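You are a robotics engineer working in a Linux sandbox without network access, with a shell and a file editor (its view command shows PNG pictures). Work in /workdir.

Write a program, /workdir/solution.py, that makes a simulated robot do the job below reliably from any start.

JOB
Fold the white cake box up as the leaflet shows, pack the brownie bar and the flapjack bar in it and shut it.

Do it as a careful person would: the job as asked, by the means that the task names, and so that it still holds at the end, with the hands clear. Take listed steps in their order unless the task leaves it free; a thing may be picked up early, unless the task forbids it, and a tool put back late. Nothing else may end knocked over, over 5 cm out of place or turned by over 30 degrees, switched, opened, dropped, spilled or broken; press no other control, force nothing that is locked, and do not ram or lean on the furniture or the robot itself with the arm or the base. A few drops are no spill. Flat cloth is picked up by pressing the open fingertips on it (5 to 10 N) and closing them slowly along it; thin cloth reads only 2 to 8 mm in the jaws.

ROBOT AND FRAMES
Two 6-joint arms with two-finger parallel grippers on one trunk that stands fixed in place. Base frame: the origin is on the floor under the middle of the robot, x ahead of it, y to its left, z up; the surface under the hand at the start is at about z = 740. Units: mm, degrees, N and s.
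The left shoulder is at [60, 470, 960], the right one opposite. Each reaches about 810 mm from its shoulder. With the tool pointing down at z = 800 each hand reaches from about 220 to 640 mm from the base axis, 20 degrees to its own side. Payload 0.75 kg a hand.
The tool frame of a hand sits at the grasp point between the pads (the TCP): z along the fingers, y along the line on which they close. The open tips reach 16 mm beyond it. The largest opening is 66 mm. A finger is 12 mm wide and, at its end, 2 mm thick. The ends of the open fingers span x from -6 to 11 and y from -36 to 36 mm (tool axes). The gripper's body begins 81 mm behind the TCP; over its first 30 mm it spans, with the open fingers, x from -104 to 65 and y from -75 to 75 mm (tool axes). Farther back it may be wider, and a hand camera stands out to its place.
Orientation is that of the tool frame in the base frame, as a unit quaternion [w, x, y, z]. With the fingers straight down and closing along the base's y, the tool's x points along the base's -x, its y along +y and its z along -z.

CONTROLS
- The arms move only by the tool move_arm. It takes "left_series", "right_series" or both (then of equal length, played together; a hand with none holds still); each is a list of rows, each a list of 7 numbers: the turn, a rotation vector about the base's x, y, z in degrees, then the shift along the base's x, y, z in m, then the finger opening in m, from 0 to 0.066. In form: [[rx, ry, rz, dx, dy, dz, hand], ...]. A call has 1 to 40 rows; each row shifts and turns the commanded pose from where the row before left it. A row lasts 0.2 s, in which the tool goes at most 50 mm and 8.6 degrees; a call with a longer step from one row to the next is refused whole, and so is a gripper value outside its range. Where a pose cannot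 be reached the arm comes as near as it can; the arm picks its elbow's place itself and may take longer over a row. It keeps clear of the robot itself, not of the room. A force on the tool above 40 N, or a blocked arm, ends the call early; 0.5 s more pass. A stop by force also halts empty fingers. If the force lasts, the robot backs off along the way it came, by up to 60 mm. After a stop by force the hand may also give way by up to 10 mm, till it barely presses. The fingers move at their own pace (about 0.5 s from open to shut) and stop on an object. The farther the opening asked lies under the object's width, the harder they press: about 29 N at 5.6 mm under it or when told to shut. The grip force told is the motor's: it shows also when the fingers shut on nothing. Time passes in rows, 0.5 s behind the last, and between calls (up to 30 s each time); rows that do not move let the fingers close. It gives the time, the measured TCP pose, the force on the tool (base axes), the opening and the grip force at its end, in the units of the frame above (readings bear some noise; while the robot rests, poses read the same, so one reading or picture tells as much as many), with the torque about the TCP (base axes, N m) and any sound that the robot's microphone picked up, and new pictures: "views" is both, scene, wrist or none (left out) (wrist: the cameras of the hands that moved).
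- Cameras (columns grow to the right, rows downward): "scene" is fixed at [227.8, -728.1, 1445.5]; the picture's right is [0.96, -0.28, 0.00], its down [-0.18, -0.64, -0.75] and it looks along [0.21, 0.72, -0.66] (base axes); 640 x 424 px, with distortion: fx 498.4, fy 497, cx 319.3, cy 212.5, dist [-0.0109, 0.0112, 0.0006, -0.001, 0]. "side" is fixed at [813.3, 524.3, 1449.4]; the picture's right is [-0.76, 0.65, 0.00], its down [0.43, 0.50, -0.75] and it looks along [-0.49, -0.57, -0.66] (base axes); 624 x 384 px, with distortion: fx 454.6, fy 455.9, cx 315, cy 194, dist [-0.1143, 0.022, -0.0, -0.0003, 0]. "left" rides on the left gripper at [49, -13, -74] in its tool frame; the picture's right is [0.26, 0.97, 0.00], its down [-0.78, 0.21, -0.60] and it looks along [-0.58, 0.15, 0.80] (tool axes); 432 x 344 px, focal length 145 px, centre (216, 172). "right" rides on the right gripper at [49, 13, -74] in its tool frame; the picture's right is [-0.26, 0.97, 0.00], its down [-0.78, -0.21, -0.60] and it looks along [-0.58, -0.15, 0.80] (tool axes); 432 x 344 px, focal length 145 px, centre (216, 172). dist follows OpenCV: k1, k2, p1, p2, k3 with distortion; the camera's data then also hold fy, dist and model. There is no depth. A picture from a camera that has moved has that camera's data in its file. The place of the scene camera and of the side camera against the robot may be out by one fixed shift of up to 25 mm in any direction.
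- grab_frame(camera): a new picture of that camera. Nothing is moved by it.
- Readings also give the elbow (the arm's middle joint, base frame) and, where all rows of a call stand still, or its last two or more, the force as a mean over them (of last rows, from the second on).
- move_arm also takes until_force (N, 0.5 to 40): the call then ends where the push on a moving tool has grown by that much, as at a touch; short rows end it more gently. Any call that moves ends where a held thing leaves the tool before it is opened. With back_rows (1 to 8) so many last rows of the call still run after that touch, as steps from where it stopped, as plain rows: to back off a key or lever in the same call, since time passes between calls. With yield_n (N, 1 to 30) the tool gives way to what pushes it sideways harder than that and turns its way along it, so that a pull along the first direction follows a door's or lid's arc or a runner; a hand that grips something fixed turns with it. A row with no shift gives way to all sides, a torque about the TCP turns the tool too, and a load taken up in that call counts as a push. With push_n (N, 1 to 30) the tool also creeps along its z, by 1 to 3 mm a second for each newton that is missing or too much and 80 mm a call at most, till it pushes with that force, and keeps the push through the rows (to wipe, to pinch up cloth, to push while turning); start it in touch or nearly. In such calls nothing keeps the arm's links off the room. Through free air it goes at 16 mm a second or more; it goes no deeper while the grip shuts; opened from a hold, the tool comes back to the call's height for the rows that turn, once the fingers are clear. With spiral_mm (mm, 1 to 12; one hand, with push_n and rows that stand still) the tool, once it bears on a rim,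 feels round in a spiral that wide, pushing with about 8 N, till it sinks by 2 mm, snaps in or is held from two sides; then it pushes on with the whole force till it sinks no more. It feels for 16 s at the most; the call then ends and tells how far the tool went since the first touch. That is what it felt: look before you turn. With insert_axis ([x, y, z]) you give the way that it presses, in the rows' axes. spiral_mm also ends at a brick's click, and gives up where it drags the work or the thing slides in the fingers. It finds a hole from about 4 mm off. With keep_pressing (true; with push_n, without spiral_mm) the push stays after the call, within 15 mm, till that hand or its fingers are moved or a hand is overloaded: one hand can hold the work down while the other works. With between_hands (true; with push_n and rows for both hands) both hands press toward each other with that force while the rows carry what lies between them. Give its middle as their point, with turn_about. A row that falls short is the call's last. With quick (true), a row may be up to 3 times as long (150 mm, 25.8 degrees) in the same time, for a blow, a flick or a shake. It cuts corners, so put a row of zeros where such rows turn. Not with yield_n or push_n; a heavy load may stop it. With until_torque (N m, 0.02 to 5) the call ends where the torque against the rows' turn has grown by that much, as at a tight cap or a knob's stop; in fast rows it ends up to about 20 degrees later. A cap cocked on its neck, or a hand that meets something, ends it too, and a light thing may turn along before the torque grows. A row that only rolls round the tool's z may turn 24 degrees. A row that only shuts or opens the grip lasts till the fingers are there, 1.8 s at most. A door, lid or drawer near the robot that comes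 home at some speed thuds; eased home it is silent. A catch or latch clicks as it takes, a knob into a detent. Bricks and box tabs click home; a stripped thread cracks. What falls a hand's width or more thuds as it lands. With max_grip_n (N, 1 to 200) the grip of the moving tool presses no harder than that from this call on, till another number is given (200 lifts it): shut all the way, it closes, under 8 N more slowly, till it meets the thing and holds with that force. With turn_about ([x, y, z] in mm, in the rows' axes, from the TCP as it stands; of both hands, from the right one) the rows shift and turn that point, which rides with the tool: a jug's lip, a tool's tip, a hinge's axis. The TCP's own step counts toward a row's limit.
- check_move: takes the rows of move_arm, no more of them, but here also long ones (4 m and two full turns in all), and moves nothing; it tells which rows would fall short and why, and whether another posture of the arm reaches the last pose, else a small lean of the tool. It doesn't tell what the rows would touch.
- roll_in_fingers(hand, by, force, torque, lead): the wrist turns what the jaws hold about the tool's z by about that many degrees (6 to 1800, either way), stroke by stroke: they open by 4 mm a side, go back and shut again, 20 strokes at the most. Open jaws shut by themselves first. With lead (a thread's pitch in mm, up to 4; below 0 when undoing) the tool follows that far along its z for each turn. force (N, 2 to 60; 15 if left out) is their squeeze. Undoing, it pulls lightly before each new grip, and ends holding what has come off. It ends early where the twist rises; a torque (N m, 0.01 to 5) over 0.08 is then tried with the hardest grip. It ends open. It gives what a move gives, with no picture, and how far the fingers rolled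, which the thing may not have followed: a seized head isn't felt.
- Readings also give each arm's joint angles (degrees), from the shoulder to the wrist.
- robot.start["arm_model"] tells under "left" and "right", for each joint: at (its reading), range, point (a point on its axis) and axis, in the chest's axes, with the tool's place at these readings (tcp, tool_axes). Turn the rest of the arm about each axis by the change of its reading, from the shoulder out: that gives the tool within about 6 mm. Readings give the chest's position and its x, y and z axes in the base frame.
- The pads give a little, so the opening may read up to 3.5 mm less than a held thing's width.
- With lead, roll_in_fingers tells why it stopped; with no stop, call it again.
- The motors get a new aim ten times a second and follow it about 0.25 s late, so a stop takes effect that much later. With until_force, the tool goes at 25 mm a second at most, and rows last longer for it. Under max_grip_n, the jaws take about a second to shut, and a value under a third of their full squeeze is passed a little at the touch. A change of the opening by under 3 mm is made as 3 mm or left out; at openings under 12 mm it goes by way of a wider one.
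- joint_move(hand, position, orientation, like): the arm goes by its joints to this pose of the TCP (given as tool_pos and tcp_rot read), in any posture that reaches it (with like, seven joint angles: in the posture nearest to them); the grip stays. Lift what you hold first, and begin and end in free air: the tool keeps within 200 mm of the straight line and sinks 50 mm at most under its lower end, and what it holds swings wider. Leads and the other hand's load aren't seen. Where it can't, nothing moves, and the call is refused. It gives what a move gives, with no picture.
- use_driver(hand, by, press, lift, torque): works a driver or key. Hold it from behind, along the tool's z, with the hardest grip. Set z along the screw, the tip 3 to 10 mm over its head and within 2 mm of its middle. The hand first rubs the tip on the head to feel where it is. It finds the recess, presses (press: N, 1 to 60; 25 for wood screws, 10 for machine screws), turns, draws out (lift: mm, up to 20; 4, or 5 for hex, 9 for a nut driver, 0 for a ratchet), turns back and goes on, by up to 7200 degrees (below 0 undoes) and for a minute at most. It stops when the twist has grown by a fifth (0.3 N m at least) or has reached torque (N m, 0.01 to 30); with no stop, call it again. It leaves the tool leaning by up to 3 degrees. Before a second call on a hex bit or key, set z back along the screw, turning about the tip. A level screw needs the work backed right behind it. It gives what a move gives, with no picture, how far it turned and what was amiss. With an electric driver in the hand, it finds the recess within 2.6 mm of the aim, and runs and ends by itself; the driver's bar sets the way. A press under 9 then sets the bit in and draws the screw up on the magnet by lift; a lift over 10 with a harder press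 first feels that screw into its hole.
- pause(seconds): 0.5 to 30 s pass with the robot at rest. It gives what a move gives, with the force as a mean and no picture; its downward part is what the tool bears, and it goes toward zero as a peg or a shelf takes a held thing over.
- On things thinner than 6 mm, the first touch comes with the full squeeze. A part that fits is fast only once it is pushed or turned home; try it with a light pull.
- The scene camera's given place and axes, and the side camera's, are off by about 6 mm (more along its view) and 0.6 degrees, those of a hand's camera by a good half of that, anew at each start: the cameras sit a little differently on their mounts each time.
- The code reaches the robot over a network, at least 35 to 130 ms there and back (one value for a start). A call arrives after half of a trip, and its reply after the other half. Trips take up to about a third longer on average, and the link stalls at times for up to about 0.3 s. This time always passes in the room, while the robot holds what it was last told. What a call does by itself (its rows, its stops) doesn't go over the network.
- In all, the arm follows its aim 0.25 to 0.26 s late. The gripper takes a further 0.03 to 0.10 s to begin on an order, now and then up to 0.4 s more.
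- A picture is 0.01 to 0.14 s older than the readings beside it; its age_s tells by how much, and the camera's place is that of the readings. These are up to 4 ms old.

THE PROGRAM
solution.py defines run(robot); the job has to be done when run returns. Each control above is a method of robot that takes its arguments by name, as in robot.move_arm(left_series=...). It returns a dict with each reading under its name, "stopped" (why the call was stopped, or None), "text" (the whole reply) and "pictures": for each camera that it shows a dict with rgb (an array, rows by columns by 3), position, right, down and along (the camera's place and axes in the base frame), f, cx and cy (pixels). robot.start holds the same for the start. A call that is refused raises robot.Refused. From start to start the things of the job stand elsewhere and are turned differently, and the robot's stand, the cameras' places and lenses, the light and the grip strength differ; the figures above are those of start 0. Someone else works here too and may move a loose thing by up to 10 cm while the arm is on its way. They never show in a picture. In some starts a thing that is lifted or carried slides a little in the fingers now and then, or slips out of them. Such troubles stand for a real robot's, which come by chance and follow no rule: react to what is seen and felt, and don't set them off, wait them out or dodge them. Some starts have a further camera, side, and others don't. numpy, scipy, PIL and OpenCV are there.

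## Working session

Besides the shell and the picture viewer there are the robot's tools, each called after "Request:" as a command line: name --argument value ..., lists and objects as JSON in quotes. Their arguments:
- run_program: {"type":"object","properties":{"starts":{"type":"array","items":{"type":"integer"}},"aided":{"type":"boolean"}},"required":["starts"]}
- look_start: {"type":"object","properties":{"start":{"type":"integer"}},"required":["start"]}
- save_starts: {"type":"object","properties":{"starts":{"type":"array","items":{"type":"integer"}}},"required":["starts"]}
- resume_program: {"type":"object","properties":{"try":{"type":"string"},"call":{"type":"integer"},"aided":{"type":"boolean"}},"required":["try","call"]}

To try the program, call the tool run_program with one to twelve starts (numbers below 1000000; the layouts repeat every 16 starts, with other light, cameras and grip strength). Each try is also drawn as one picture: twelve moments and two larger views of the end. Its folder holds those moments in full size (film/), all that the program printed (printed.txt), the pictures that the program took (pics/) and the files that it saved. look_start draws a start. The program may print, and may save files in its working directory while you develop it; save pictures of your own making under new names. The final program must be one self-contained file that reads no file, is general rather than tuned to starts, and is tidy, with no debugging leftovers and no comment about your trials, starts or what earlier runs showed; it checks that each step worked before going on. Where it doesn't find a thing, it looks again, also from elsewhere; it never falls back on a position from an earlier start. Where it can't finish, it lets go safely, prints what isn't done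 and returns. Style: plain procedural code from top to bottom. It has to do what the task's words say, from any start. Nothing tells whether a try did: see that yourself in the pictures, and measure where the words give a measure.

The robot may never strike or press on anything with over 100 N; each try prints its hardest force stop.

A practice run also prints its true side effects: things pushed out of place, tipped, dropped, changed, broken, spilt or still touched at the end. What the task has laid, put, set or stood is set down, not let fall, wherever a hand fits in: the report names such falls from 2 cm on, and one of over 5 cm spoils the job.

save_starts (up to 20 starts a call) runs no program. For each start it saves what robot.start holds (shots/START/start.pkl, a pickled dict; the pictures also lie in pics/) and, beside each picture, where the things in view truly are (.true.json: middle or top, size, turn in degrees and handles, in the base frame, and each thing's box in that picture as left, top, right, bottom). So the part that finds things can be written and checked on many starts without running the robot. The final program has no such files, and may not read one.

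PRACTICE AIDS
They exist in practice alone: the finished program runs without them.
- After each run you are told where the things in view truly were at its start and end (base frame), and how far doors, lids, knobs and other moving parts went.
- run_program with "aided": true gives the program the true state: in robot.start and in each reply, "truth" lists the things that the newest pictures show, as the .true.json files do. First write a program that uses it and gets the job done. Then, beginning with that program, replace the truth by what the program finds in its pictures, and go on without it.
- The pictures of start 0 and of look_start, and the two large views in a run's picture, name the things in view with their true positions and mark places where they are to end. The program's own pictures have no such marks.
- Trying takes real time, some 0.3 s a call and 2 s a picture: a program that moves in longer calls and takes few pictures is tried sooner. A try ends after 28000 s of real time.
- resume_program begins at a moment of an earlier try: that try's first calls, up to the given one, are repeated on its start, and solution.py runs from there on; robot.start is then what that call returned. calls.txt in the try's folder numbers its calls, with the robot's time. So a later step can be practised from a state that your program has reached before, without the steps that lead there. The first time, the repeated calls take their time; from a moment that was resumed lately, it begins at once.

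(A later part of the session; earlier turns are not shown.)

Request:
run_program --starts '[200,201,202,203,204,205,206,207,208,209,210,211]' --aided true

```text
start 200: the program ran to its end; ended at 1195 s after 611 calls; force stops 0; side effects: none; picture: runs/159_start200/film.png
truly, at the start (base frame, mm): white cake box middle [388.0, -192.0, 741.0], turned -165.0 degrees; brownie bar middle [341.0, 130.0, 749.0], turned 17.0 degrees; white cake box inside top [388.0, -194.0, 743.0], turned -165.0 degrees; flapjack bar middle [462.0, 174.0, 749.0], turned 159.0 degrees; white cake box inner wall middle [344.0, -25.0, 741.0], turned to -0.0 degrees (shut 90.0, open 0.0); white cake box wall top middle [352.0, -53.0, 741.0], turned to -0.0 degrees (shut 90.0, open 0.0); white cake box back wall middle [416.0, -302.0, 741.0], turned to -0.0 degrees (shut 90.0, open 0.0); white cake box right back ear middle [312.0, -328.0, 741.0], turned to 0.0 degrees (shut 90.0, open 0.0); white cake box front wall middle [359.0, -82.0, 741.0], turned to -0.0 degrees (shut 90.0, open 0.0); white cake box right side middle [283.0, -219.0, 741.0], turned to -0.0 degrees (shut 90.0, open 0.0); white cake box left front ear middle [464.0, -56.0, 741.0], turned to -0.0 degrees (shut 90.0, open 0.0); white cake box left back ear middle [521.0, -274.0, 741.0], turned to 0.0 degrees (shut 90.0, open 0.0); white cake box left side middle [493.0, -165.0, 741.0], turned to -0.0 degrees (shut 90.0, open 0.0); white cake box lid middle [444.0, -406.0, 741.0], turned to 0.0 degrees (shut 90.0, open 0.0); white cake box right front ear middle [255.0, -110.0, 741.0], turned to -0.0 degrees (shut 90.0, open 0.0); white cake box right lid wing middle [350.0, -434.0, 741.0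], turned to 0.0 degrees (shut 90.0, open 0.0)
truly, at the end (base frame, mm): white cake box middle [396.0, 110.0, 741.0], turned 180.0 degrees; brownie bar middle [396.0, 126.0, 752.0], turned 89.0 degrees; white cake box inside top [396.0, 108.0, 743.0], turned 180.0 degrees; flapjack bar middle [396.0, 64.0, 752.0], turned 90.0 degrees; white cake box wall top middle [396.0, 194.0, 794.0], turned to 92.3 degrees (shut 90.0, open 0.0); white cake box right front ear middle [344.0, 194.0, 768.0], turned to 89.6 degrees (shut 90.0, open 0.0); white cake box front wall middle [396.0, 197.0, 768.0], turned to 89.5 degrees (shut 90.0, open 0.0); white cake box inner wall middle [396.0, 190.0, 768.0], turned to 87.8 degrees (shut 90.0, open 0.0); white cake box lid flap middle [396.0, 186.0, 770.0], turned to 85.8 degrees (shut 90.0, open 0.0); white cake box left front ear middle [449.0, 193.0, 768.0], turned to 89.6 degrees (shut 90.0, open 0.0); white cake box lid middle [396.0, 103.0, 793.0], turned to 93.0 degrees (shut 90.0, open 0.0); white cake box right side middle [314.0, 111.0, 768.0], turned to 90.1 degrees (shut 90.0, open 0.0); white cake box right lid wing middle [320.0, 107.0, 773.0], turned to 93.5 degrees (shut 90.0, open 0.0); white cake box left lid wing middle [470.0, 106.0, 773.0], turned to 98.5 degrees (shut 90.0, open 0.0); white cake box left side middle [477.0, 110.0, 768.0], turned to 89.8 degrees (shut 90.0, open 0.0); white cake box right back ear middle [343.0, 28.0, 768.0], turned to 91.6 degrees (shut 90.0, open 0.0)
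truly, parts that move: white cake box inner wall turns from 90 (shut) to 0 (open) degrees: -0 at the start, -0 to 126 on the way, 87.8 at the end; white cake box wall top turns from 90 (shut) to 0 (open) degrees: -0 at the start, -0 to 95.1 on the way, 92.3 at the end; white cake box back wall turns from 90 (shut) to 0 (open) degrees: -0 at the start, -1.7 to 90.6 on the way, 87.8 at the end; white cake box right back ear turns from 90 (shut) to 0 (open) degrees: 0 at the start, -68.9 to 156.5 on the way, 91.6 at the end; white cake box front wall turns from 90 (shut) to 0 (open) degrees: -0 at the start, -0.1 to 90.6 on the way, 89.5 at the end; white cake box right side turns from 90 (shut) to 0 (open) degrees: -0 at the start, -0 to 158 on the way, 90.1 at the end; white cake box left front ear turns from 90 (shut) to 0 (open) degrees: -0 at the start, -58.7 to 151.3 on the way, 89.6 at the end; white cake box left back ear turns from 90 (shut) to 0 (open) degrees: 0 at the start, -58.7 to 159.4 on the way, 91.7 at the end

start 201: the program ran to its end; ended at 1169 s after 609 calls; force stops 0; side effects: none; picture: runs/159_start201/film.png
truly, at the start (base frame, mm): white cake box middle [292.0, -20.0, 741.0], turned -151.0 degrees; brownie bar middle [293.0, 217.0, 749.0], turned 57.0 degrees; white cake box inside top [293.0, -22.0, 743.0], turned -151.0 degrees; flapjack bar middle [421.0, 198.0, 749.0], turned 5.0 degrees; white cake box back wall middle [347.0, -119.0, 741.0], turned to -0.0 degrees (shut 90.0, open 0.0); white cake box left back ear middle [441.0, -65.0, 741.0], turned to 0.0 degrees (shut 90.0, open 0.0); white cake box right back ear middle [253.0, -171.0, 741.0], turned to 0.0 degrees (shut 90.0, open 0.0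); white cake box lid middle [401.0, -213.0, 741.0], turned to 0.0 degrees (shut 90.0, open 0.0); white cake box left side middle [386.0, 33.0, 741.0], turned to -0.0 degrees (shut 90.0, open 0.0); white cake box right side middle [198.0, -73.0, 741.0], turned to -0.0 degrees (shut 90.0, open 0.0); white cake box left lid wing middle [487.0, -168.0, 741.0], turned to 0.0 degrees (shut 90.0, open 0.0); white cake box right lid wing middle [317.0, -264.0, 741.0], turned to 0.0 degrees (shut 90.0, open 0.0); white cake box front wall middle [236.0, 79.0, 741.0], turned to -0.0 degrees (shut 90.0, open 0.0); white cake box lid flap middle [451.0, -303.0, 741.0], turned to 0.0 degrees (shut 90.0, open 0.0); white cake box left front ear middle [330.0, 131.0, 741.0], turned to -0.0 degrees (shut 90.0, open 0.0); white cake box wall top middle [221.0, 105.0, 741.0], turned to -0.0 degrees (shut 90.0, open 0.0)
truly, at the end (base frame, mm): white cake box middle [413.0, 110.0, 741.0], turned 178.0 degrees; brownie bar middle [414.0, 128.0, 752.0], turned 88.0 degrees; white cake box inside top [413.0, 108.0, 743.0], turned 178.0 degrees; flapjack bar middle [411.0, 65.0, 752.0], turned -92.0 degrees; white cake box wall top middle [416.0, 193.0, 794.0], turned to 92.9 degrees (shut 90.0, open 0.0); white cake box front wall middle [416.0, 197.0, 768.0], turned to 89.5 degrees (shut 90.0, open 0.0); white cake box inner wall middle [416.0, 190.0, 768.0], turned to 87.6 degrees (shut 90.0, open 0.0); white cake box lid flap middle [416.0, 186.0, 772.0], turned to 86.1 degrees (shut 90.0, open 0.0); white cake box left front ear middle [468.0, 192.0, 768.0], turned to 89.6 degrees (shut 90.0, open 0.0); white cake box right lid wing middle [338.0, 109.0, 774.0], turned to 94.0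 degrees (shut 90.0, open 0.0); white cake box right side middle [332.0, 112.0, 768.0], turned to 90.0 degrees (shut 90.0, open 0.0); white cake box lid middle [413.0, 103.0, 794.0], turned to 92.4 degrees (shut 90.0, open 0.0); white cake box left side middle [495.0, 108.0, 768.0], turned to 90.6 degrees (shut 90.0, open 0.0); white cake box right back ear middle [359.0, 29.0, 768.0], turned to 90.6 degrees (shut 90.0, open 0.0); leaflet middle [675.0, -229.0, 873.0], turned -99.0 degrees; white cake box back wall middle [411.0, 22.0, 768.0], turned to 87.7 degrees (shut 90.0, open 0.0)
truly, parts that move: white cake box back wall turns from 90 (shut) to 0 (open) degrees: -0 at the start, -1.7 to 90.6 on the way, 87.7 at the end; white cake box left back ear turns from 90 (shut) to 0 (open) degrees: 0 at the start, -53.7 to 158.3 on the way, 90.9 at the end; white cake box right back ear turns from 90 (shut) to 0 (open) degrees: 0 at the start, -56.3 to 156.9 on the way, 90.6 at the end; white cake box lid turns from 90 (shut) to 0 (open) degrees: 0 at the start, -0.6 to 92.4 on the way, 92.4 at the end; white cake box left side turns from 90 (shut) to 0 (open) degrees: -0 at the start, -0 to 153.6 on the way, 90.6 at the end; white cake box right side turns from 90 (shut) to 0 (open) degrees: -0 at the start, -0 to 154.1 on the way, 90 at the end; white cake box left lid wing turns from 90 (shut) to 0 (open) degrees: 0 at the start, 0 to 160 on the way, 94.8 at the end; white cake box right lid wing turns from 90 (shut) to 0 (open) degrees: 0 at the start, 0 to 158.1 on the way, 94 at the end

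start 202: the program ran to its end; ended at 1137 s after 588 calls; force stops 0; side effects: none; picture: runs/159_start202/film.png
truly, at the start (base frame, mm): white cake box middle [425.0, -81.0, 741.0], turned 176.0 degrees; brownie bar middle [322.0, 174.0, 749.0], turned -9.0 degrees; white cake box inside top [425.0, -83.0, 743.0], turned 176.0 degrees; flapjack bar middle [457.0, 212.0, 749.0], turned -56.0 degrees; white cake box back wall middle [417.0, -194.0, 741.0], turned to -0.0 degrees (shut 90.0, open 0.0); white cake box right back ear middle [309.0, -185.0, 741.0], turned to 0.0 degrees (shut 90.0, open 0.0); white cake box right side middle [317.0, -73.0, 741.0], turned to -0.0 degrees (shut 90.0, open 0.0); white cake box lid middle [408.0, -302.0, 741.0], turned to 0.0 degrees (shut 90.0, open 0.0); white cake box inner wall middle [439.0, 91.0, 741.0], turned to -0.0 degrees (shut 90.0, open 0.0); white cake box right lid wing middle [311.0, -298.0, 741.0], turned to 0.0 degrees (shut 90.0, open 0.0); white cake box left back ear middle [524.0, -202.0, 741.0], turned to 0.0 degrees (shut 90.0, open 0.0); white cake box wall top middle [436.0, 61.0, 741.0], turned to -0.0 degrees (shut 90.0, open 0.0); white cake box left side middle [533.0, -90.0, 741.0], turned to -0.0 degrees (shut 90.0, open 0.0); white cake box front wall middle [434.0, 32.0, 741.0], turned to -0.0 degrees (shut 90.0, open 0.0); white cake box right front ear middle [326.0, 39.0, 741.0], turned to -0.0 degrees (shut 90.0, open 0.0); white cake box left lid wing middle [505.0, -313.0, 741.0], turned to 0.0 degrees (shut 90.0, open 0.0)
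truly, at the end (base frame, mm): white cake box middle [395.0, 109.0, 741.0], turned 177.0 degrees; brownie bar middle [398.0, 129.0, 752.0], turned 86.0 degrees; white cake box inside top [394.0, 107.0, 743.0], turned 177.0 degrees; flapjack bar middle [391.0, 66.0, 752.0], turned -93.0 degrees; white cake box wall top middle [399.0, 193.0, 794.0], turned to 94.1 degrees (shut 90.0, open 0.0); white cake box right front ear middle [347.0, 195.0, 768.0], turned to 89.6 degrees (shut 90.0, open 0.0); white cake box front wall middle [399.0, 196.0, 768.0], turned to 89.5 degrees (shut 90.0, open 0.0); white cake box inner wall middle [399.0, 189.0, 768.0], turned to 86.1 degrees (shut 90.0, open 0.0); white cake box lid flap middle [399.0, 185.0, 769.0], turned to 85.4 degrees (shut 90.0, open 0.0); white cake box left front ear middle [450.0, 190.0, 767.0], turned to 89.6 degrees (shut 90.0, open 0.0); white cake box right side middle [313.0, 113.0, 768.0], turned to 89.9 degrees (shut 90.0, open 0.0); white cake box lid middle [394.0, 102.0, 793.0], turned to 93.3 degrees (shut 90.0, open 0.0); white cake box right lid wing middle [319.0, 109.0, 772.0], turned to 94.7 degrees (shut 90.0, open 0.0); white cake box left lid wing middle [469.0, 101.0, 772.0], turned to 95.7 degrees (shut 90.0, open 0.0); white cake box left side middle [475.0, 105.0, 768.0], turned to 91.4 degrees (shut 90.0, open 0.0); white cake box right back ear middle [338.0, 29.0, 768.0], turned to 91.1 degrees (shut 90.0, open 0.0)
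truly, parts that move: white cake box back wall turns from 90 (shut) to 0 (open) degrees: -0 at the start, -1.4 to 90.6 on the way, 87.8 at the end; white cake box right back ear turns from 90 (shut) to 0 (open) degrees: 0 at the start, -64.6 to 157.8 on the way, 91.1 at the end; white cake box right side turns from 90 (shut) to 0 (open) degrees: -0 at the start, -0 to 156.7 on the way, 89.9 at the end; white cake box lid turns from 90 (shut) to 0 (open) degrees: 0 at the start, -0.4 to 93.3 on the way, 93.3 at the end; white cake box inner wall turns from 90 (shut) to 0 (open) degrees: -0 at the start, -0 to 110.3 on the way, 86.1 at the end; white cake box right lid wing turns from 90 (shut) to 0 (open) degrees: 0 at the start, 0 to 159.1 on the way, 94.7 at the end; white cake box left back ear turns from 90 (shut) to 0 (open) degrees: 0 at the start, -72.4 to 160.7 on the way, 91.8 at the end; white cake box wall top turns from 90 (shut) to 0 (open) degrees: -0 at the start, -0.1 to 97.5 on the way, 94.1 at the end

start 203: the program ran to its end; ended at 1169 s after 611 calls; force stops 0; side effects: none; picture: runs/159_start203/film.png
truly, at the start (base frame, mm): white cake box middle [358.0, -59.0, 741.0], turned 158.0 degrees; brownie bar middle [312.0, 265.0, 749.0], turned 131.0 degrees; white cake box inside top [358.0, -61.0, 743.0], turned 158.0 degrees; flapjack bar middle [596.0, 224.0, 749.0], turned 161.0 degrees; white cake box right side middle [258.0, -18.0, 741.0], turned to -0.0 degrees (shut 90.0, open 0.0); white cake box right front ear middle [301.0, 86.0, 741.0], turned to -0.0 degrees (shut 90.0, open 0.0); white cake box inner wall middle [424.0, 100.0, 741.0], turned to -0.0 degrees (shut 90.0, open 0.0); white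 cake box right back ear middle [216.0, -122.0, 741.0], turned to 0.0 degrees (shut 90.0, open 0.0); white cake box wall top middle [413.0, 73.0, 741.0], turned to -0.0 degrees (shut 90.0, open 0.0); white cake box back wall middle [315.0, -164.0, 741.0], turned to -0.0 degrees (shut 90.0, open 0.0); white cake box front wall middle [402.0, 45.0, 741.0], turned to -0.0 degrees (shut 90.0, open 0.0); white cake box left side middle [459.0, -101.0, 741.0], turned to -0.0 degrees (shut 90.0, open 0.0); white cake box left back ear middle [416.0, -205.0, 741.0], turned to 0.0 degrees (shut 90.0, open 0.0); white cake box left front ear middle [501.0, 3.0, 741.0], turned to -0.0 degrees (shut 90.0, open 0.0); white cake box right lid wing middle [183.0, -230.0, 741.0], turned to 0.0 degrees (shut 90.0, open 0.0); white cake box lid middle [274.0, -264.0, 741.0], turned to -0.0 degrees (shut 90.0, open 0.0)
truly, at the end (base frame, mm): white cake box middle [404.0, 112.0, 741.0], turned 179.0 degrees; brownie bar middle [403.0, 132.0, 752.0], turned 90.0 degrees; white cake box inside top [404.0, 110.0, 743.0], turned 179.0 degrees; flapjack bar middle [406.0, 70.0, 752.0], turned 89.0 degrees; white cake box wall top middle [405.0, 195.0, 794.0], turned to 94.3 degrees (shut 90.0, open 0.0); white cake box right front ear middle [353.0, 196.0, 768.0], turned to 89.6 degrees (shut 90.0, open 0.0); white cake box front wall middle [405.0, 199.0, 768.0], turned to 89.5 degrees (shut 90.0, open 0.0); white cake box inner wall middle [405.0, 192.0, 768.0], turned to 86.2 degrees (shut 90.0, open 0.0); white cake box lid flap middle [405.0, 188.0, 772.0], turned to 85.9 degrees (shut 90.0, open 0.0); white cake box left front ear middle [457.0, 195.0, 768.0], turned to 89.6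 degrees (shut 90.0, open 0.0); white cake box lid middle [404.0, 105.0, 794.0], turned to 92.6 degrees (shut 90.0, open 0.0); white cake box right lid wing middle [329.0, 109.0, 774.0], turned to 93.5 degrees (shut 90.0, open 0.0); white cake box right side middle [323.0, 113.0, 768.0], turned to 89.8 degrees (shut 90.0, open 0.0); white cake box left lid wing middle [479.0, 107.0, 774.0], turned to 96.1 degrees (shut 90.0, open 0.0); white cake box left side middle [486.0, 111.0, 768.0], turned to 90.6 degrees (shut 90.0, open 0.0); white cake box right back ear middle [351.0, 29.0, 768.0], turned to 89.5 degrees (shut 90.0, open 0.0)
truly, parts that move: white cake box right side turns from 90 (shut) to 0 (open) degrees: -0 at the start, -0 to 154.6 on the way, 89.8 at the end; white cake box right front ear turns from 90 (shut) to 0 (open) degrees: -0 at the start, -58 to 148.3 on the way, 89.6 at the end; white cake box inner wall turns from 90 (shut) to 0 (open) degrees: -0 at the start, -0 to 110.1 on the way, 86.2 at the end; white cake box right back ear turns from 90 (shut) to 0 (open) degrees: 0 at the start, -57.9 to 157.9 on the way, 89.5 at the end; white cake box wall top turns from 90 (shut) to 0 (open) degrees: -0 at the start, -0.1 to 95.1 on the way, 94.3 at the end; white cake box back wall turns from 90 (shut) to 0 (open) degrees: -0 at the start, -1.8 to 90.6 on the way, 87.6 at the end; white cake box front wall turns from 90 (shut) to 0 (open) degrees: -0 at the start, -0.1 to 90.5 on the way, 89.5 at the end; white cake box left side turns from 90 (shut) to 0 (open) degrees: -0 at the start, -0 to 154.8 on the way, 90.6 at the end

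start 204: the program ran to its end; ended at 1219 s after 608 calls; force stops 0; side effects: none; picture: runs/159_start204/film.png
truly, at the start (base frame, mm): white cake box middle [343.0, -166.0, 741.0], turned 160.0 degrees; brownie bar middle [322.0, 100.0, 749.0], turned -9.0 degrees; white cake box inside top [343.0, -167.0, 743.0], turned 160.0 degrees; flapjack bar middle [525.0, 177.0, 749.0], turned 114.0 degrees; white cake box right side middle [241.0, -129.0, 741.0], turned to -0.0 degrees (shut 90.0, open 0.0); white cake box back wall middle [304.0, -272.0, 741.0], turned to -0.0 degrees (shut 90.0, open 0.0); white cake box right back ear middle [203.0, -234.0, 741.0], turned to 0.0 degrees (shut 90.0, open 0.0); white cake box front wall middle [382.0, -59.0, 741.0], turned to -0.0 degrees (shut 90.0, open 0.0); white cake box left side middle [445.0, -203.0, 741.0], turned to -0.0 degrees (shut 90.0, open 0.0); white cake box right front ear middle [280.0, -23.0, 741.0], turned to -0.0 degrees (shut 90.0, open 0.0); white cake box wall top middle [392.0, -31.0, 741.0], turned to -0.0 degrees (shut 90.0, open 0.0); white cake box left back ear middle [406.0, -308.0, 741.0], turned to 0.0 degrees (shut 90.0, open 0.0); white cake box inner wall middle [402.0, -3.0, 741.0], turned to -0.0 degrees (shut 90.0, open 0.0); white cake box left front ear middle [483.0, -97.0, 741.0], turned to -0.0 degrees (shut 90.0, open 0.0); white cake box lid middle [267.0, -373.0, 741.0], turned to 0.0 degrees (shut 90.0, open 0.0); white cake box right lid wing middle [175.0, -343.0, 741.0], turned to 0.0 degrees (shut 90.0, open 0.0)
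truly, at the end (base frame, mm): white cake box middle [388.0, 109.0, 741.0], turned -179.0 degrees; brownie bar middle [391.0, 127.0, 752.0], turned 90.0 degrees; white cake box inside top [388.0, 107.0, 743.0], turned -179.0 degrees; flapjack bar middle [390.0, 67.0, 752.0], turned 90.0 degrees; white cake box wall top middle [387.0, 192.0, 794.0], turned to 94.8 degrees (shut 90.0, open 0.0); white cake box right front ear middle [334.0, 191.0, 768.0], turned to 89.6 degrees (shut 90.0, open 0.0); white cake box front wall middle [387.0, 195.0, 768.0], turned to 89.5 degrees (shut 90.0, open 0.0); white cake box inner wall middle [387.0, 189.0, 768.0], turned to 85.5 degrees (shut 90.0, open 0.0); white cake box lid flap middle [387.0, 184.0, 772.0], turned to 86.2 degrees (shut 90.0, open 0.0); white cake box left front ear middle [438.0, 193.0, 767.0], turned to 89.6 degrees (shut 90.0, open 0.0); white cake box lid middle [388.0, 102.0, 794.0], turned to 92.5 degrees (shut 90.0, open 0.0); white cake box right lid wing middle [313.0, 104.0, 774.0], turned to 94.0 degrees (shut 90.0, open 0.0); white cake box right side middle [307.0, 107.0, 768.0], turned to 89.9 degrees (shut 90.0, open 0.0); white cake box left lid wing middle [463.0, 106.0, 774.0], turned to 96.8 degrees (shut 90.0, open 0.0); white cake box left side middle [469.0, 110.0, 768.0], turned to 91.4 degrees (shut 90.0, open 0.0); white cake box right back ear middle [337.0, 25.0, 768.0], turned to 91.0 degrees (shut 90.0, open 0.0)
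truly, parts that move: white cake box right side turns from 90 (shut) to 0 (open) degrees: -0 at the start, -0 to 155.1 on the way, 89.9 at the end; white cake box back wall turns from 90 (shut) to 0 (open) degrees: -0 at the start, -1.6 to 90.6 on the way, 87.7 at the end; white cake box right back ear turns from 90 (shut) to 0 (open) degrees: 0 at the start, -59.6 to 158.2 on the way, 91 at the end; white cake box front wall turns from 90 (shut) to 0 (open) degrees: -0 at the start, -0.1 to 90.5 on the way, 89.5 at the end; white cake box left side turns from 90 (shut) to 0 (open) degrees: -0 at the start, -0 to 158.9 on the way, 91.4 at the end; white cake box right front ear turns from 90 (shut) to 0 (open) degrees: -0 at the start, -59.6 to 150.5 on the way, 89.6 at the end; white cake box wall top turns from 90 (shut) to 0 (open) degrees: -0 at the start, -0 to 97.2 on the way, 94.8 at the end; white cake box left back ear turns from 90 (shut) to 0 (open) degrees: 0 at the start, -71.6 to 160.1 on the way, 91.8 at the end

start 205: the program ran to its end; ended at 1219 s after 628 calls; force stops 0; side effects: none; picture: runs/159_start205/film.png
truly, at the start (base frame, mm): white cake box middle [364.0, -102.0, 742.0], turned 156.0 degrees; brownie bar middle [355.0, 180.0, 749.0], turned 138.0 degrees; white cake box inside top [363.0, -104.0, 743.0], turned 156.0 degrees; flapjack bar middle [493.0, 163.0, 749.0], turned 89.0 degrees; white cake box back wall middle [318.0, -206.0, 742.0], turned to -0.0 degrees (shut 90.0, open 0.0); white cake box left back ear middle [418.0, -248.0, 742.0], turned to 0.0 degrees (shut 90.0, open 0.0); white cake box left side middle [463.0, -145.0, 742.0], turned to -0.0 degrees (shut 90.0, open 0.0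); white cake box right back ear middle [220.0, -162.0, 742.0], turned to 0.0 degrees (shut 90.0, open 0.0); white cake box lid middle [275.0, -305.0, 741.0], turned to 0.0 degrees (shut 90.0, open 0.0); white cake box right side middle [264.0, -59.0, 742.0], turned to 0.0 degrees (shut 90.0, open 0.0); white cake box left lid wing middle [363.0, -347.0, 741.0], turned to 0.0 degrees (shut 90.0, open 0.0); white cake box front wall middle [409.0, 2.0, 742.0], turned to -0.0 degrees (shut 90.0, open 0.0); white cake box left front ear middle [508.0, -42.0, 742.0], turned to 0.0 degrees (shut 90.0, open 0.0); white cake box right lid wing middle [184.0, -269.0, 742.0], turned to 0.0 degrees (shut 90.0, open 0.0); leaflet middle [659.0, -145.0, 873.0], turned -77.0 degrees; white cake box wall top middle [421.0, 29.0, 742.0], turned to 0.0 degrees (shut 90.0, open 0.0)
truly, at the end (base frame, mm): white cake box middle [391.0, 99.0, 741.0], turned 179.0 degrees; brownie bar middle [389.0, 118.0, 752.0], turned 89.0 degrees; white cake box inside top [391.0, 97.0, 743.0], turned 179.0 degrees; flapjack bar middle [390.0, 56.0, 752.0], turned 89.0 degrees; white cake box wall top middle [393.0, 182.0, 795.0], turned to 90.4 degrees (shut 90.0, open 0.0); white cake box right front ear middle [341.0, 183.0, 767.0], turned to 89.6 degrees (shut 90.0, open 0.0); white cake box front wall middle [393.0, 185.0, 768.0], turned to 89.5 degrees (shut 90.0, open 0.0); white cake box inner wall middle [393.0, 178.0, 768.0], turned to 88.9 degrees (shut 90.0, open 0.0); white cake box lid flap middle [393.0, 174.0, 773.0], turned to 87.4 degrees (shut 90.0, open 0.0); white cake box left front ear middle [445.0, 181.0, 768.0], turned to 89.6 degrees (shut 90.0, open 0.0); white cake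 box lid middle [391.0, 91.0, 794.0], turned to 92.4 degrees (shut 90.0, open 0.0); white cake box right lid wing middle [316.0, 96.0, 774.0], turned to 94.6 degrees (shut 90.0, open 0.0); white cake box right side middle [311.0, 100.0, 768.0], turned to 91.3 degrees (shut 90.0, open 0.0); white cake box left lid wing middle [466.0, 94.0, 774.0], turned to 96.2 degrees (shut 90.0, open 0.0); white cake box left side middle [473.0, 97.0, 768.0], turned to 89.8 degrees (shut 90.0, open 0.0); white cake box right back ear middle [338.0, 16.0, 767.0], turned to 89.8 degrees (shut 90.0, open 0.0)
truly, parts that move: white cake box back wall turns from 90 (shut) to 0 (open) degrees: -0 at the start, -1.7 to 90.6 on the way, 87.6 at the end; white cake box left back ear turns from 90 (shut) to 0 (open) degrees: 0 at the start, -56.8 to 159.2 on the way, 89.5 at the end; white cake box left side turns from 90 (shut) to 0 (open) degrees: -0 at the start, -0 to 154.5 on the way, 89.8 at the end; white cake box right back ear turns from 90 (shut) to 0 (open) degrees: 0 at the start, -60.6 to 157.3 on the way, 89.8 at the end; white cake box lid turns from 90 (shut) to 0 (open) degrees: 0 at the start, -0.6 to 92.4 on the way, 92.4 at the end; white cake box right side turns from 90 (shut) to 0 (open) degrees: 0 at the start, 0 to 155.4 on the way, 91.3 at the end; white cake box left lid wing turns from 90 (shut) to 0 (open) degrees: 0 at the start, 0 to 162.6 on the way, 96.2 at the end; white cake box front wall turns from 90 (shut) to 0 (open) degrees: -0 at the start, -0.1 to 90.5 on the way, 89.5 at the end

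start 206: the program ran to its end; ended at 1131 s after 594 calls; force stops 0; side effects: none; picture: runs/159_start206/film.png
truly, at the start (base frame, mm): white cake box middle [395.0, -107.0, 741.0], turned 160.0 degrees; brownie bar middle [366.0, 159.0, 749.0], turned 84.0 degrees; white cake box inside top [395.0, -108.0, 743.0], turned 160.0 degrees; flapjack bar middle [521.0, 205.0, 749.0], turned -58.0 degrees; white cake box right side middle [294.0, -69.0, 741.0], turned to -0.0 degrees (shut 90.0, open 0.0); white cake box back wall middle [356.0, -213.0, 741.0], turned to -0.0 degrees (shut 90.0, open 0.0); white cake box right back ear middle [255.0, -175.0, 741.0], turned to 0.0 degrees (shut 90.0, open 0.0); white cake box left side middle [497.0, -144.0, 741.0], turned to -0.0 degrees (shut 90.0, open 0.0); white cake box front wall middle [435.0, 0.0, 741.0], turned to -0.0 degrees (shut 90.0, open 0.0); white cake box right front ear middle [333.0, 36.0, 741.0], turned to -0.0 degrees (shut 90.0, open 0.0); white cake box left back ear middle [458.0, -250.0, 741.0], turned to 0.0 degrees (shut 90.0, open 0.0); white cake box lid middle [319.0, -314.0, 741.0], turned to 0.0 degrees (shut 90.0, open 0.0); white cake box right lid wing middle [226.0, -283.0, 741.0], turned to 0.0 degrees (shut 90.0, open 0.0); white cake box inner wall middle [455.0, 55.0, 741.0], turned to -0.0 degrees (shut 90.0, open 0.0); white cake box wall top middle [445.0, 28.0, 741.0], turned to -0.0 degrees (shut 90.0, open 0.0); white cake box left front ear middle [536.0, -39.0, 741.0], turned to -0.0 degrees (shut 90.0, open 0.0)
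truly, at the end (base frame, mm): white cake box middle [393.0, 111.0, 741.0], turned 179.0 degrees; brownie bar middle [394.0, 130.0, 752.0], turned 89.0 degrees; white cake box inside top [393.0, 110.0, 743.0], turned 179.0 degrees; flapjack bar middle [391.0, 68.0, 752.0], turned -91.0 degrees; white cake box wall top middle [394.0, 195.0, 794.0], turned to 92.0 degrees (shut 90.0, open 0.0); white cake box right front ear middle [341.0, 195.0, 768.0], turned to 89.6 degrees (shut 90.0, open 0.0); white cake box front wall middle [394.0, 198.0, 768.0], turned to 89.5 degrees (shut 90.0, open 0.0); white cake box inner wall middle [394.0, 191.0, 768.0], turned to 87.5 degrees (shut 90.0, open 0.0); white cake box lid flap middle [394.0, 187.0, 772.0], turned to 87.1 degrees (shut 90.0, open 0.0); white cake box left front ear middle [446.0, 194.0, 768.0], turned to 89.6 degrees (shut 90.0, open 0.0); white cake box lid middle [393.0, 104.0, 794.0], turned to 92.3 degrees (shut 90.0, open 0.0); white cake box right lid wing middle [317.0, 108.0, 774.0], turned to 93.8 degrees (shut 90.0, open 0.0); white cake box right side middle [311.0, 112.0, 768.0], turned to 89.8 degrees (shut 90.0, open 0.0); white cake box left lid wing middle [468.0, 107.0, 774.0], turned to 95.8 degrees (shut 90.0, open 0.0); white cake box left side middle [474.0, 110.0, 768.0], turned to 90.7 degrees (shut 90.0, open 0.0); white cake box right back ear middle [340.0, 29.0, 768.0], turned to 90.9 degrees (shut 90.0, open 0.0)
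truly, parts that move: white cake box right side turns from 90 (shut) to 0 (open) degrees: -0 at the start, -0 to 156 on the way, 89.8 at the end; white cake box back wall turns from 90 (shut) to 0 (open) degrees: -0 at the start, -1.3 to 90.6 on the way, 87.7 at the end; white cake box right back ear turns from 90 (shut) to 0 (open) degrees: 0 at the start, -62.4 to 157.3 on the way, 90.9 at the end; white cake box left side turns from 90 (shut) to 0 (open) degrees: -0 at the start, -0 to 158.3 on the way, 90.7 at the end; white cake box front wall turns from 90 (shut) to 0 (open) degrees: -0 at the start, -0.1 to 90.5 on the way, 89.5 at the end; white cake box right front ear turns from 90 (shut) to 0 (open) degrees: -0 at the start, -62.4 to 150.1 on the way, 89.6 at the end; white cake box left back ear turns from 90 (shut) to 0 (open) degrees: 0 at the start, -69.8 to 159 on the way, 91.4 at the end; white cake box lid turns from 90 (shut) to 0 (open) degrees: 0 at the start, -0.3 to 92.3 on the way, 92.3 at the end

start 207: the program ran to its end; ended at 1198 s after 599 calls; force stops 0; side effects: none; picture: runs/159_start207/film.png
truly, at the start (base frame, mm): white cake box middle [448.0, -91.0, 741.0], turned -178.0 degrees; brownie bar middle [321.0, 173.0, 749.0], turned -9.0 degrees; white cake box inside top [448.0, -93.0, 743.0], turned -178.0 degrees; flapjack bar middle [585.0, 151.0, 749.0], turned -30.0 degrees; white cake box right side middle [340.0, -95.0, 741.0], turned to -0.0 degrees (shut 90.0, open 0.0); white cake box right front ear middle [336.0, 17.0, 741.0], turned to -0.0 degrees (shut 90.0, open 0.0); white cake box right back ear middle [344.0, -208.0, 741.0], turned to 0.0 degrees (shut 90.0, open 0.0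); white cake box front wall middle [444.0, 22.0, 741.0], turned to -0.0 degrees (shut 90.0, open 0.0); white cake box back wall middle [452.0, -205.0, 741.0], turned to -0.0 degrees (shut 90.0, open 0.0); white cake box wall top middle [443.0, 52.0, 741.0], turned to -0.0 degrees (shut 90.0, open 0.0); white cake box inner wall middle [442.0, 81.0, 741.0], turned to -0.0 degrees (shut 90.0, open 0.0); white cake box left side middle [556.0, -88.0, 741.0], turned to -0.0 degrees (shut 90.0, open 0.0); white cake box right lid wing middle [359.0, -319.0, 741.0], turned to 0.0 degrees (shut 90.0, open 0.0); white cake box left front ear middle [552.0, 25.0, 741.0], turned to -0.0 degrees (shut 90.0, open 0.0); white cake box left back ear middle [560.0, -200.0, 741.0], turned to 0.0 degrees (shut 90.0, open 0.0); white cake box lid middle [456.0, -313.0, 741.0], turned to 0.0 degrees (shut 90.0, open 0.0)
truly, at the end (base frame, mm): white cake box middle [389.0, 103.0, 741.0], turned 178.0 degrees; brownie bar middle [387.0, 124.0, 752.0], turned -92.0 degrees; white cake box inside top [388.0, 102.0, 743.0], turned 178.0 degrees; flapjack bar middle [386.0, 63.0, 752.0], turned 88.0 degrees; white cake box wall top middle [392.0, 187.0, 794.0], turned to 94.0 degrees (shut 90.0, open 0.0); white cake box right front ear middle [340.0, 189.0, 768.0], turned to 89.6 degrees (shut 90.0, open 0.0); white cake box front wall middle [392.0, 190.0, 768.0], turned to 89.5 degrees (shut 90.0, open 0.0); white cake box inner wall middle [392.0, 183.0, 768.0], turned to 86.5 degrees (shut 90.0, open 0.0); white cake box lid flap middle [392.0, 179.0, 772.0], turned to 85.9 degrees (shut 90.0, open 0.0); white cake box left front ear middle [444.0, 184.0, 768.0], turned to 89.6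 degrees (shut 90.0, open 0.0); white cake box lid middle [388.0, 96.0, 794.0], turned to 92.6 degrees (shut 90.0, open 0.0); white cake box right lid wing middle [312.0, 103.0, 774.0], turned to 92.6 degrees (shut 90.0, open 0.0); white cake box right side middle [307.0, 107.0, 768.0], turned to 90.8 degrees (shut 90.0, open 0.0); white cake box left lid wing middle [463.0, 96.0, 774.0], turned to 96.1 degrees (shut 90.0, open 0.0); white cake box left side middle [470.0, 100.0, 768.0], turned to 90.3 degrees (shut 90.0, open 0.0); white cake box right back ear middle [333.0, 22.0, 768.0], turned to 89.8 degrees (shut 90.0, open 0.0)
truly, parts that move: white cake box right side turns from 90 (shut) to 0 (open) degrees: -0 at the start, -0 to 154.7 on the way, 90.8 at the end; white cake box right front ear turns from 90 (shut) to 0 (open) degrees: -0 at the start, -58.4 to 148.8 on the way, 89.6 at the end; white cake box right back ear turns from 90 (shut) to 0 (open) degrees: 0 at the start, -58.3 to 158 on the way, 89.8 at the end; white cake box front wall turns from 90 (shut) to 0 (open) degrees: -0 at the start, -0.1 to 90.6 on the way, 89.5 at the end; white cake box back wall turns from 90 (shut) to 0 (open) degrees: -0 at the start, -1.7 to 90.6 on the way, 87.6 at the end; white cake box wall top turns from 90 (shut) to 0 (open) degrees: -0 at the start, -0 to 97.7 on the way, 94 at the end; white cake box inner wall turns from 90 (shut) to 0 (open) degrees: -0 at the start, -0 to 111.2 on the way, 86.5 at the end; white cake box left side turns from 90 (shut) to 0 (open) degrees: -0 at the start, -0 to 156.5 on the way, 90.3 at the end

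start 208: the program ran to its end; ended at 1238 s after 651 calls; force stops 0; side effects: none; picture: runs/159_start208/film.png
truly, at the start (base frame, mm): white cake box middle [415.0, -59.0, 741.0], turned -161.0 degrees; brownie bar middle [340.0, 301.0, 749.0], turned -92.0 degrees; white cake box inside top [415.0, -60.0, 743.0], turned -161.0 degrees; flapjack bar middle [527.0, 154.0, 749.0], turned -102.0 degrees; white cake box right side middle [312.0, -94.0, 741.0], turned to -0.0 degrees (shut 90.0, open 0.0); white cake box right front ear middle [276.0, 13.0, 741.0], turned to -0.0 degrees (shut 90.0, open 0.0); white cake box front wall middle [378.0, 49.0, 741.0], turned to -0.0 degrees (shut 90.0, open 0.0); white cake box right back ear middle [349.0, -200.0, 741.0], turned to 0.0 degrees (shut 90.0, open 0.0); white cake box back wall middle [452.0, -166.0, 741.0], turned to -0.0 degrees (shut 90.0, open 0.0); white cake box wall top middle [368.0, 77.0, 741.0], turned to -0.0 degrees (shut 90.0, open 0.0); white cake box inner wall middle [358.0, 105.0, 741.0], turned to -0.0 degrees (shut 90.0, open 0.0); white cake box left side middle [517.0, -23.0, 741.0], turned to -0.0 degrees (shut 90.0, open 0.0); white cake box left front ear middle [480.0, 83.0, 741.0], turned to -0.0 degrees (shut 90.0, open 0.0); white cake box left back ear middle [553.0, -130.0, 741.0], turned to 0.0 degrees (shut 90.0, open 0.0); white cake box right lid wing middle [396.0, -303.0, 741.0], turned to 0.0 degrees (shut 90.0, open 0.0); white cake box lid middle [487.0, -268.0, 741.0], turned to 0.0 degrees (shut 90.0, open 0.0)
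truly, at the end (base frame, mm): white cake box middle [408.0, 109.0, 741.0], turned -179.0 degrees; brownie bar middle [411.0, 132.0, 752.0], turned -89.0 degrees; white cake box inside top [408.0, 108.0, 743.0], turned -179.0 degrees; flapjack bar middle [408.0, 68.0, 752.0], turned -89.0 degrees; white cake box wall top middle [407.0, 193.0, 795.0], turned to 89.5 degrees (shut 90.0, open 0.0); white cake box right front ear middle [355.0, 192.0, 768.0], turned to 89.6 degrees (shut 90.0, open 0.0); white cake box front wall middle [407.0, 196.0, 768.0], turned to 89.5 degrees (shut 90.0, open 0.0); white cake box lid flap middle [407.0, 185.0, 774.0], turned to 88.1 degrees (shut 90.0, open 0.0); white cake box inner wall middle [407.0, 189.0, 768.0], turned to 89.8 degrees (shut 90.0, open 0.0); white cake box left front ear middle [458.0, 193.0, 767.0], turned to 89.6 degrees (shut 90.0, open 0.0); white cake box lid middle [408.0, 102.0, 795.0], turned to 91.6 degrees (shut 90.0, open 0.0); white cake box right lid wing middle [333.0, 105.0, 775.0], turned to 95.4 degrees (shut 90.0, open 0.0); white cake box right side middle [327.0, 108.0, 768.0], turned to 89.9 degrees (shut 90.0, open 0.0); white cake box left lid wing middle [484.0, 107.0, 775.0], turned to 92.0 degrees (shut 90.0, open 0.0); white cake box left side middle [489.0, 110.0, 768.0], turned to 91.4 degrees (shut 90.0, open 0.0); white cake box right back ear middle [357.0, 26.0, 768.0], turned to 92.3 degrees (shut 90.0, open 0.0)
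truly, parts that move: white cake box right side turns from 90 (shut) to 0 (open) degrees: -0 at the start, -0 to 153 on the way, 89.9 at the end; white cake box right front ear turns from 90 (shut) to 0 (open) degrees: -0 at the start, -52.4 to 148.9 on the way, 89.6 at the end; white cake box front wall turns from 90 (shut) to 0 (open) degrees: -0 at the start, -0.1 to 90.6 on the way, 89.5 at the end; white cake box right back ear turns from 90 (shut) to 0 (open) degrees: 0 at the start, -52.3 to 158.6 on the way, 92.3 at the end; white cake box back wall turns from 90 (shut) to 0 (open) degrees: -0 at the start, -1.7 to 90.6 on the way, 87.8 at the end; white cake box wall top turns from 90 (shut) to 0 (open) degrees: -0 at the start, -0.3 to 94.3 on the way, 89.5 at the end; white cake box inner wall turns from 90 (shut) to 0 (open) degrees: -0 at the start, -0 to 131.1 on the way, 89.8 at the end; white cake box left side turns from 90 (shut) to 0 (open) degrees: -0 at the start, -0 to 158.5 on the way, 91.4 at the end

start 209: the program ran to its end; ended at 1259 s after 672 calls; force stops 1, the hardest at 40 N; side effects: none; picture: runs/159_start209/film.png
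truly, at the start (base frame, mm): white cake box middle [371.0, -75.0, 741.0], turned -154.0 degrees; brownie bar middle [486.0, 333.0, 749.0], turned 47.0 degrees; white cake box inside top [372.0, -77.0, 743.0], turned -154.0 degrees; flapjack bar middle [413.0, 185.0, 749.0], turned 79.0 degrees; white cake box left front ear middle [419.0, 73.0, 741.0], turned to -0.0 degrees (shut 90.0, open 0.0); white cake box inner wall middle [296.0, 80.0, 741.0], turned to -0.0 degrees (shut 90.0, open 0.0); white cake box right side middle [274.0, -122.0, 741.0], turned to -0.0 degrees (shut 90.0, open 0.0); white cake box wall top middle [309.0, 53.0, 741.0], turned to -0.0 degrees (shut 90.0, open 0.0); white cake box right front ear middle [225.0, -21.0, 741.0], turned to -0.0 degrees (shut 90.0, open 0.0); white cake box front wall middle [322.0, 27.0, 741.0], turned to -0.0 degrees (shut 90.0, open 0.0); white cake box right back ear middle [323.0, -224.0, 741.0], turned to 0.0 degrees (shut 90.0, open 0.0); white cake box back wall middle [420.0, -177.0, 741.0], turned to -0.0 degrees (shut 90.0, open 0.0); white cake box left side middle [468.0, -28.0, 741.0], turned to -0.0 degrees (shut 90.0, open 0.0); white cake box left back ear middle [517.0, -130.0, 741.0], turned to 0.0 degrees (shut 90.0, open 0.0); white cake box right lid wing middle [381.0, -320.0, 741.0], turned to 0.0 degrees (shut 90.0, open 0.0); white cake box lid middle [467.0, -275.0, 741.0], turned to 0.0 degrees (shut 90.0, open 0.0)
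truly, at the end (base frame, mm): white cake box middle [396.0, 112.0, 741.0], turned -180.0 degrees; brownie bar middle [395.0, 133.0, 752.0], turned 91.0 degrees; white cake box inside top [396.0, 110.0, 743.0], turned -180.0 degrees; flapjack bar middle [398.0, 73.0, 752.0], turned 91.0 degrees; white cake box wall top middle [396.0, 195.0, 794.0], turned to 93.0 degrees (shut 90.0, open 0.0); white cake box right front ear middle [344.0, 195.0, 768.0], turned to 89.6 degrees (shut 90.0, open 0.0); white cake box front wall middle [396.0, 199.0, 768.0], turned to 89.5 degrees (shut 90.0, open 0.0); white cake box lid flap middle [396.0, 187.0, 774.0], turned to 88.0 degrees (shut 90.0, open 0.0); white cake box inner wall middle [396.0, 191.0, 768.0], turned to 86.2 degrees (shut 90.0, open 0.0); white cake box left front ear middle [448.0, 195.0, 768.0], turned to 89.6 degrees (shut 90.0, open 0.0); white cake box lid middle [396.0, 105.0, 795.0], turned to 91.7 degrees (shut 90.0, open 0.0); white cake box right lid wing middle [320.0, 108.0, 775.0], turned to 91.5 degrees (shut 90.0, open 0.0); white cake box right side middle [315.0, 111.0, 768.0], turned to 89.8 degrees (shut 90.0, open 0.0); white cake box left lid wing middle [473.0, 109.0, 775.0], turned to 91.8 degrees (shut 90.0, open 0.0); white cake box left side middle [478.0, 112.0, 768.0], turned to 89.7 degrees (shut 90.0, open 0.0); white cake box right back ear middle [345.0, 29.0, 768.0], turned to 92.3 degrees (shut 90.0, open 0.0)
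truly, parts that move: white cake box left front ear turns from 90 (shut) to 0 (open) degrees: -0 at the start, -37.3 to 151.6 on the way, 89.6 at the end; white cake box inner wall turns from 90 (shut) to 0 (open) degrees: -0 at the start, -0 to 105.7 on the way, 86.2 at the end; white cake box right side turns from 90 (shut) to 0 (open) degrees: -0 at the start, -0 to 151.8 on the way, 89.8 at the end; white cake box wall top turns from 90 (shut) to 0 (open) degrees: -0 at the start, -0.1 to 95.5 on the way, 93 at the end; white cake box right front ear turns from 90 (shut) to 0 (open) degrees: -0 at the start, -48.1 to 148.4 on the way, 89.6 at the end; white cake box front wall turns from 90 (shut) to 0 (open) degrees: -0 at the start, -0.1 to 90.5 on the way, 89.5 at the end; white cake box right back ear turns from 90 (shut) to 0 (open) degrees: 0 at the start, -48 to 156.9 on the way, 92.3 at the end; white cake box back wall turns from 90 (shut) to 0 (open) degrees: -0 at the start, -1.8 to 90.6 on the way, 87.9 at the end

start 210: the program ran to its end; ended at 1211 s after 639 calls; force stops 1, the hardest at 40 N; side effects: none; picture: runs/159_start210/film.png
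truly, at the start (base frame, mm): white cake box middle [419.0, -128.0, 741.0], turned -157.0 degrees; brownie bar middle [305.0, 115.0, 749.0], turned -108.0 degrees; white cake box inside top [419.0, -130.0, 743.0], turned -157.0 degrees; flapjack bar middle [523.0, 226.0, 749.0], turned -178.0 degrees; white cake box inner wall middle [351.0, 30.0, 741.0], turned to -0.0 degrees (shut 90.0, open 0.0); white cake box wall top middle [362.0, 3.0, 741.0], turned to -0.0 degrees (shut 90.0, open 0.0); white cake box left front ear middle [474.0, 18.0, 741.0], turned to -0.0 degrees (shut 90.0, open 0.0); white cake box front wall middle [374.0, -24.0, 741.0], turned to -0.0 degrees (shut 90.0, open 0.0); white cake box right side middle [319.0, -171.0, 741.0], turned to -0.0 degrees (shut 90.0, open 0.0); white cake box right front ear middle [275.0, -67.0, 741.0], turned to -0.0 degrees (shut 90.0, open 0.0); white cake box right back ear middle [363.0, -274.0, 741.0], turned to 0.0 degrees (shut 90.0, open 0.0); white cake box back wall middle [463.0, -233.0, 741.0], turned to -0.0 degrees (shut 90.0, open 0.0); white cake box left side middle [518.0, -86.0, 741.0], turned to -0.0 degrees (shut 90.0, open 0.0); white cake box left back ear middle [562.0, -189.0, 741.0], turned to 0.0 degrees (shut 90.0, open 0.0); white cake box right lid wing middle [417.0, -373.0, 741.0], turned to 0.0 degrees (shut 90.0, open 0.0); white cake box lid middle [506.0, -332.0, 741.0], turned to 0.0 degrees (shut 90.0, open 0.0)
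truly, at the end (base frame, mm): white cake box middle [391.0, 117.0, 741.0], turned 179.0 degrees; brownie bar middle [394.0, 140.0, 752.0], turned -91.0 degrees; white cake box inside top [391.0, 115.0, 743.0], turned 179.0 degrees; flapjack bar middle [390.0, 77.0, 752.0], turned 89.0 degrees; white cake box wall top middle [393.0, 200.0, 794.0], turned to 92.7 degrees (shut 90.0, open 0.0); white cake box right front ear middle [341.0, 201.0, 768.0], turned to 89.6 degrees (shut 90.0, open 0.0); white cake box front wall middle [393.0, 204.0, 768.0], turned to 89.5 degrees (shut 90.0, open 0.0); white cake box lid flap middle [393.0, 192.0, 774.0], turned to 88.2 degrees (shut 90.0, open 0.0); white cake box inner wall middle [393.0, 196.0, 768.0], turned to 86.5 degrees (shut 90.0, open 0.0); white cake box left front ear middle [445.0, 199.0, 767.0], turned to 89.6 degrees (shut 90.0, open 0.0); white cake box lid middle [391.0, 110.0, 795.0], turned to 91.5 degrees (shut 90.0, open 0.0); white cake box right lid wing middle [316.0, 115.0, 775.0], turned to 94.8 degrees (shut 90.0, open 0.0); white cake box right side middle [310.0, 118.0, 768.0], turned to 90.0 degrees (shut 90.0, open 0.0); white cake box left lid wing middle [466.0, 112.0, 775.0], turned to 96.4 degrees (shut 90.0, open 0.0); white cake box left side middle [472.0, 115.0, 768.0], turned to 91.4 degrees (shut 90.0, open 0.0); white cake box right back ear middle [338.0, 36.0, 768.0], turned to 92.4 degrees (shut 90.0, open 0.0)
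truly, parts that move: white cake box inner wall turns from 90 (shut) to 0 (open) degrees: -0 at the start, -0 to 110.2 on the way, 86.5 at the end; white cake box wall top turns from 90 (shut) to 0 (open) degrees: -0 at the start, -0 to 97.3 on the way, 92.7 at the end; white cake box left front ear turns from 90 (shut) to 0 (open) degrees: -0 at the start, -71 to 150.5 on the way, 89.6 at the end; white cake box front wall turns from 90 (shut) to 0 (open) degrees: -0 at the start, -0.1 to 90.6 on the way, 89.5 at the end; white cake box right side turns from 90 (shut) to 0 (open) degrees: -0 at the start, -0 to 157.2 on the way, 90 at the end; white cake box right front ear turns from 90 (shut) to 0 (open) degrees: -0 at the start, -66.5 to 146.9 on the way, 89.6 at the end; white cake box right back ear turns from 90 (shut) to 0 (open) degrees: 0 at the start, -66.5 to 156.4 on the way, 92.4 at the end; white cake box back wall turns from 90 (shut) to 0 (open) degrees: -0 at the start, -1.9 to 90.6 on the way, 87.9 at the end

start 211: the program ran to its end; ended at 1200 s after 623 calls; force stops 0; side effects: none; picture: runs/159_start211/film.png
truly, at the start (base frame, mm): white cake box middle [361.0, -89.0, 741.0], turned -163.0 degrees; brownie bar middle [331.0, 212.0, 749.0], turned 78.0 degrees; white cake box inside top [361.0, -91.0, 743.0], turned -163.0 degrees; flapjack bar middle [466.0, 150.0, 749.0], turned 61.0 degrees; white cake box right side middle [257.0, -120.0, 741.0], turned to -0.0 degrees (shut 90.0, open 0.0); white cake box right back ear middle [290.0, -228.0, 741.0], turned to 0.0 degrees (shut 90.0, open 0.0); white cake box back wall middle [393.0, -197.0, 741.0], turned to -0.0 degrees (shut 90.0, open 0.0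); white cake box left side middle [464.0, -58.0, 741.0], turned to -0.0 degrees (shut 90.0, open 0.0); white cake box right front ear middle [225.0, -12.0, 741.0], turned to -0.0 degrees (shut 90.0, open 0.0); white cake box left back ear middle [497.0, -166.0, 741.0], turned to 0.0 degrees (shut 90.0, open 0.0); white cake box front wall middle [328.0, 20.0, 741.0], turned to -0.0 degrees (shut 90.0, open 0.0); white cake box right lid wing middle [332.0, -332.0, 741.0], turned to 0.0 degrees (shut 90.0, open 0.0); white cake box lid middle [424.0, -301.0, 741.0], turned to 0.0 degrees (shut 90.0, open 0.0); white cake box wall top middle [320.0, 48.0, 741.0], turned to -0.0 degrees (shut 90.0, open 0.0); white cake box inner wall middle [311.0, 76.0, 741.0], turned to -0.0 degrees (shut 90.0, open 0.0); white cake box left lid wing middle [519.0, -276.0, 741.0], turned to 0.0 degrees (shut 90.0, open 0.0)
truly, at the end (base frame, mm): white cake box middle [396.0, 104.0, 741.0], turned 180.0 degrees; brownie bar middle [393.0, 124.0, 752.0], turned 90.0 degrees; white cake box inside top [396.0, 102.0, 743.0], turned 180.0 degrees; flapjack bar middle [391.0, 61.0, 752.0], turned 90.0 degrees; white cake box wall top middle [396.0, 187.0, 794.0], turned to 92.4 degrees (shut 90.0, open 0.0); white cake box right front ear middle [344.0, 187.0, 768.0], turned to 89.6 degrees (shut 90.0, open 0.0); white cake box front wall middle [396.0, 190.0, 768.0], turned to 89.5 degrees (shut 90.0, open 0.0); white cake box inner wall middle [396.0, 184.0, 768.0], turned to 87.4 degrees (shut 90.0, open 0.0); white cake box lid flap middle [396.0, 179.0, 772.0], turned to 86.8 degrees (shut 90.0, open 0.0); white cake box left front ear middle [449.0, 187.0, 768.0], turned to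 89.6 degrees (shut 90.0, open 0.0); white cake box lid middle [396.0, 97.0, 794.0], turned to 92.3 degrees (shut 90.0, open 0.0); white cake box right lid wing middle [321.0, 100.0, 774.0], turned to 94.1 degrees (shut 90.0, open 0.0); white cake box right side middle [315.0, 104.0, 768.0], turned to 89.9 degrees (shut 90.0, open 0.0); white cake box left lid wing middle [471.0, 100.0, 774.0], turned to 95.8 degrees (shut 90.0, open 0.0); white cake box left side middle [478.0, 104.0, 768.0], turned to 89.8 degrees (shut 90.0, open 0.0); white cake box right back ear middle [344.0, 21.0, 768.0], turned to 91.2 degrees (shut 90.0, open 0.0)
truly, parts that move: white cake box right side turns from 90 (shut) to 0 (open) degrees: -0 at the start, -0 to 157 on the way, 89.9 at the end; white cake box right back ear turns from 90 (shut) to 0 (open) degrees: 0 at the start, -65.6 to 157.5 on the way, 91.2 at the end; white cake box back wall turns from 90 (shut) to 0 (open) degrees: -0 at the start, -1.8 to 90.6 on the way, 87.8 at the end; white cake box left side turns from 90 (shut) to 0 (open) degrees: -0 at the start, -0 to 152.7 on the way, 89.8 at the end; white cake box right front ear turns from 90 (shut) to 0 (open) degrees: -0 at the start, -65.6 to 150.9 on the way, 89.6 at the end; white cake box left back ear turns from 90 (shut) to 0 (open) degrees: 0 at the start, -50.5 to 159.7 on the way, 91.2 at the end; white cake box front wall turns from 90 (shut) to 0 (open) degrees: -0 at the start, -0.1 to 90.5 on the way, 89.5 at the end; white cake box right lid wing turns from 90 (shut) to 0 (open) degrees: 0 at the start, 0 to 158.4 on the way, 94.1 at the end
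```

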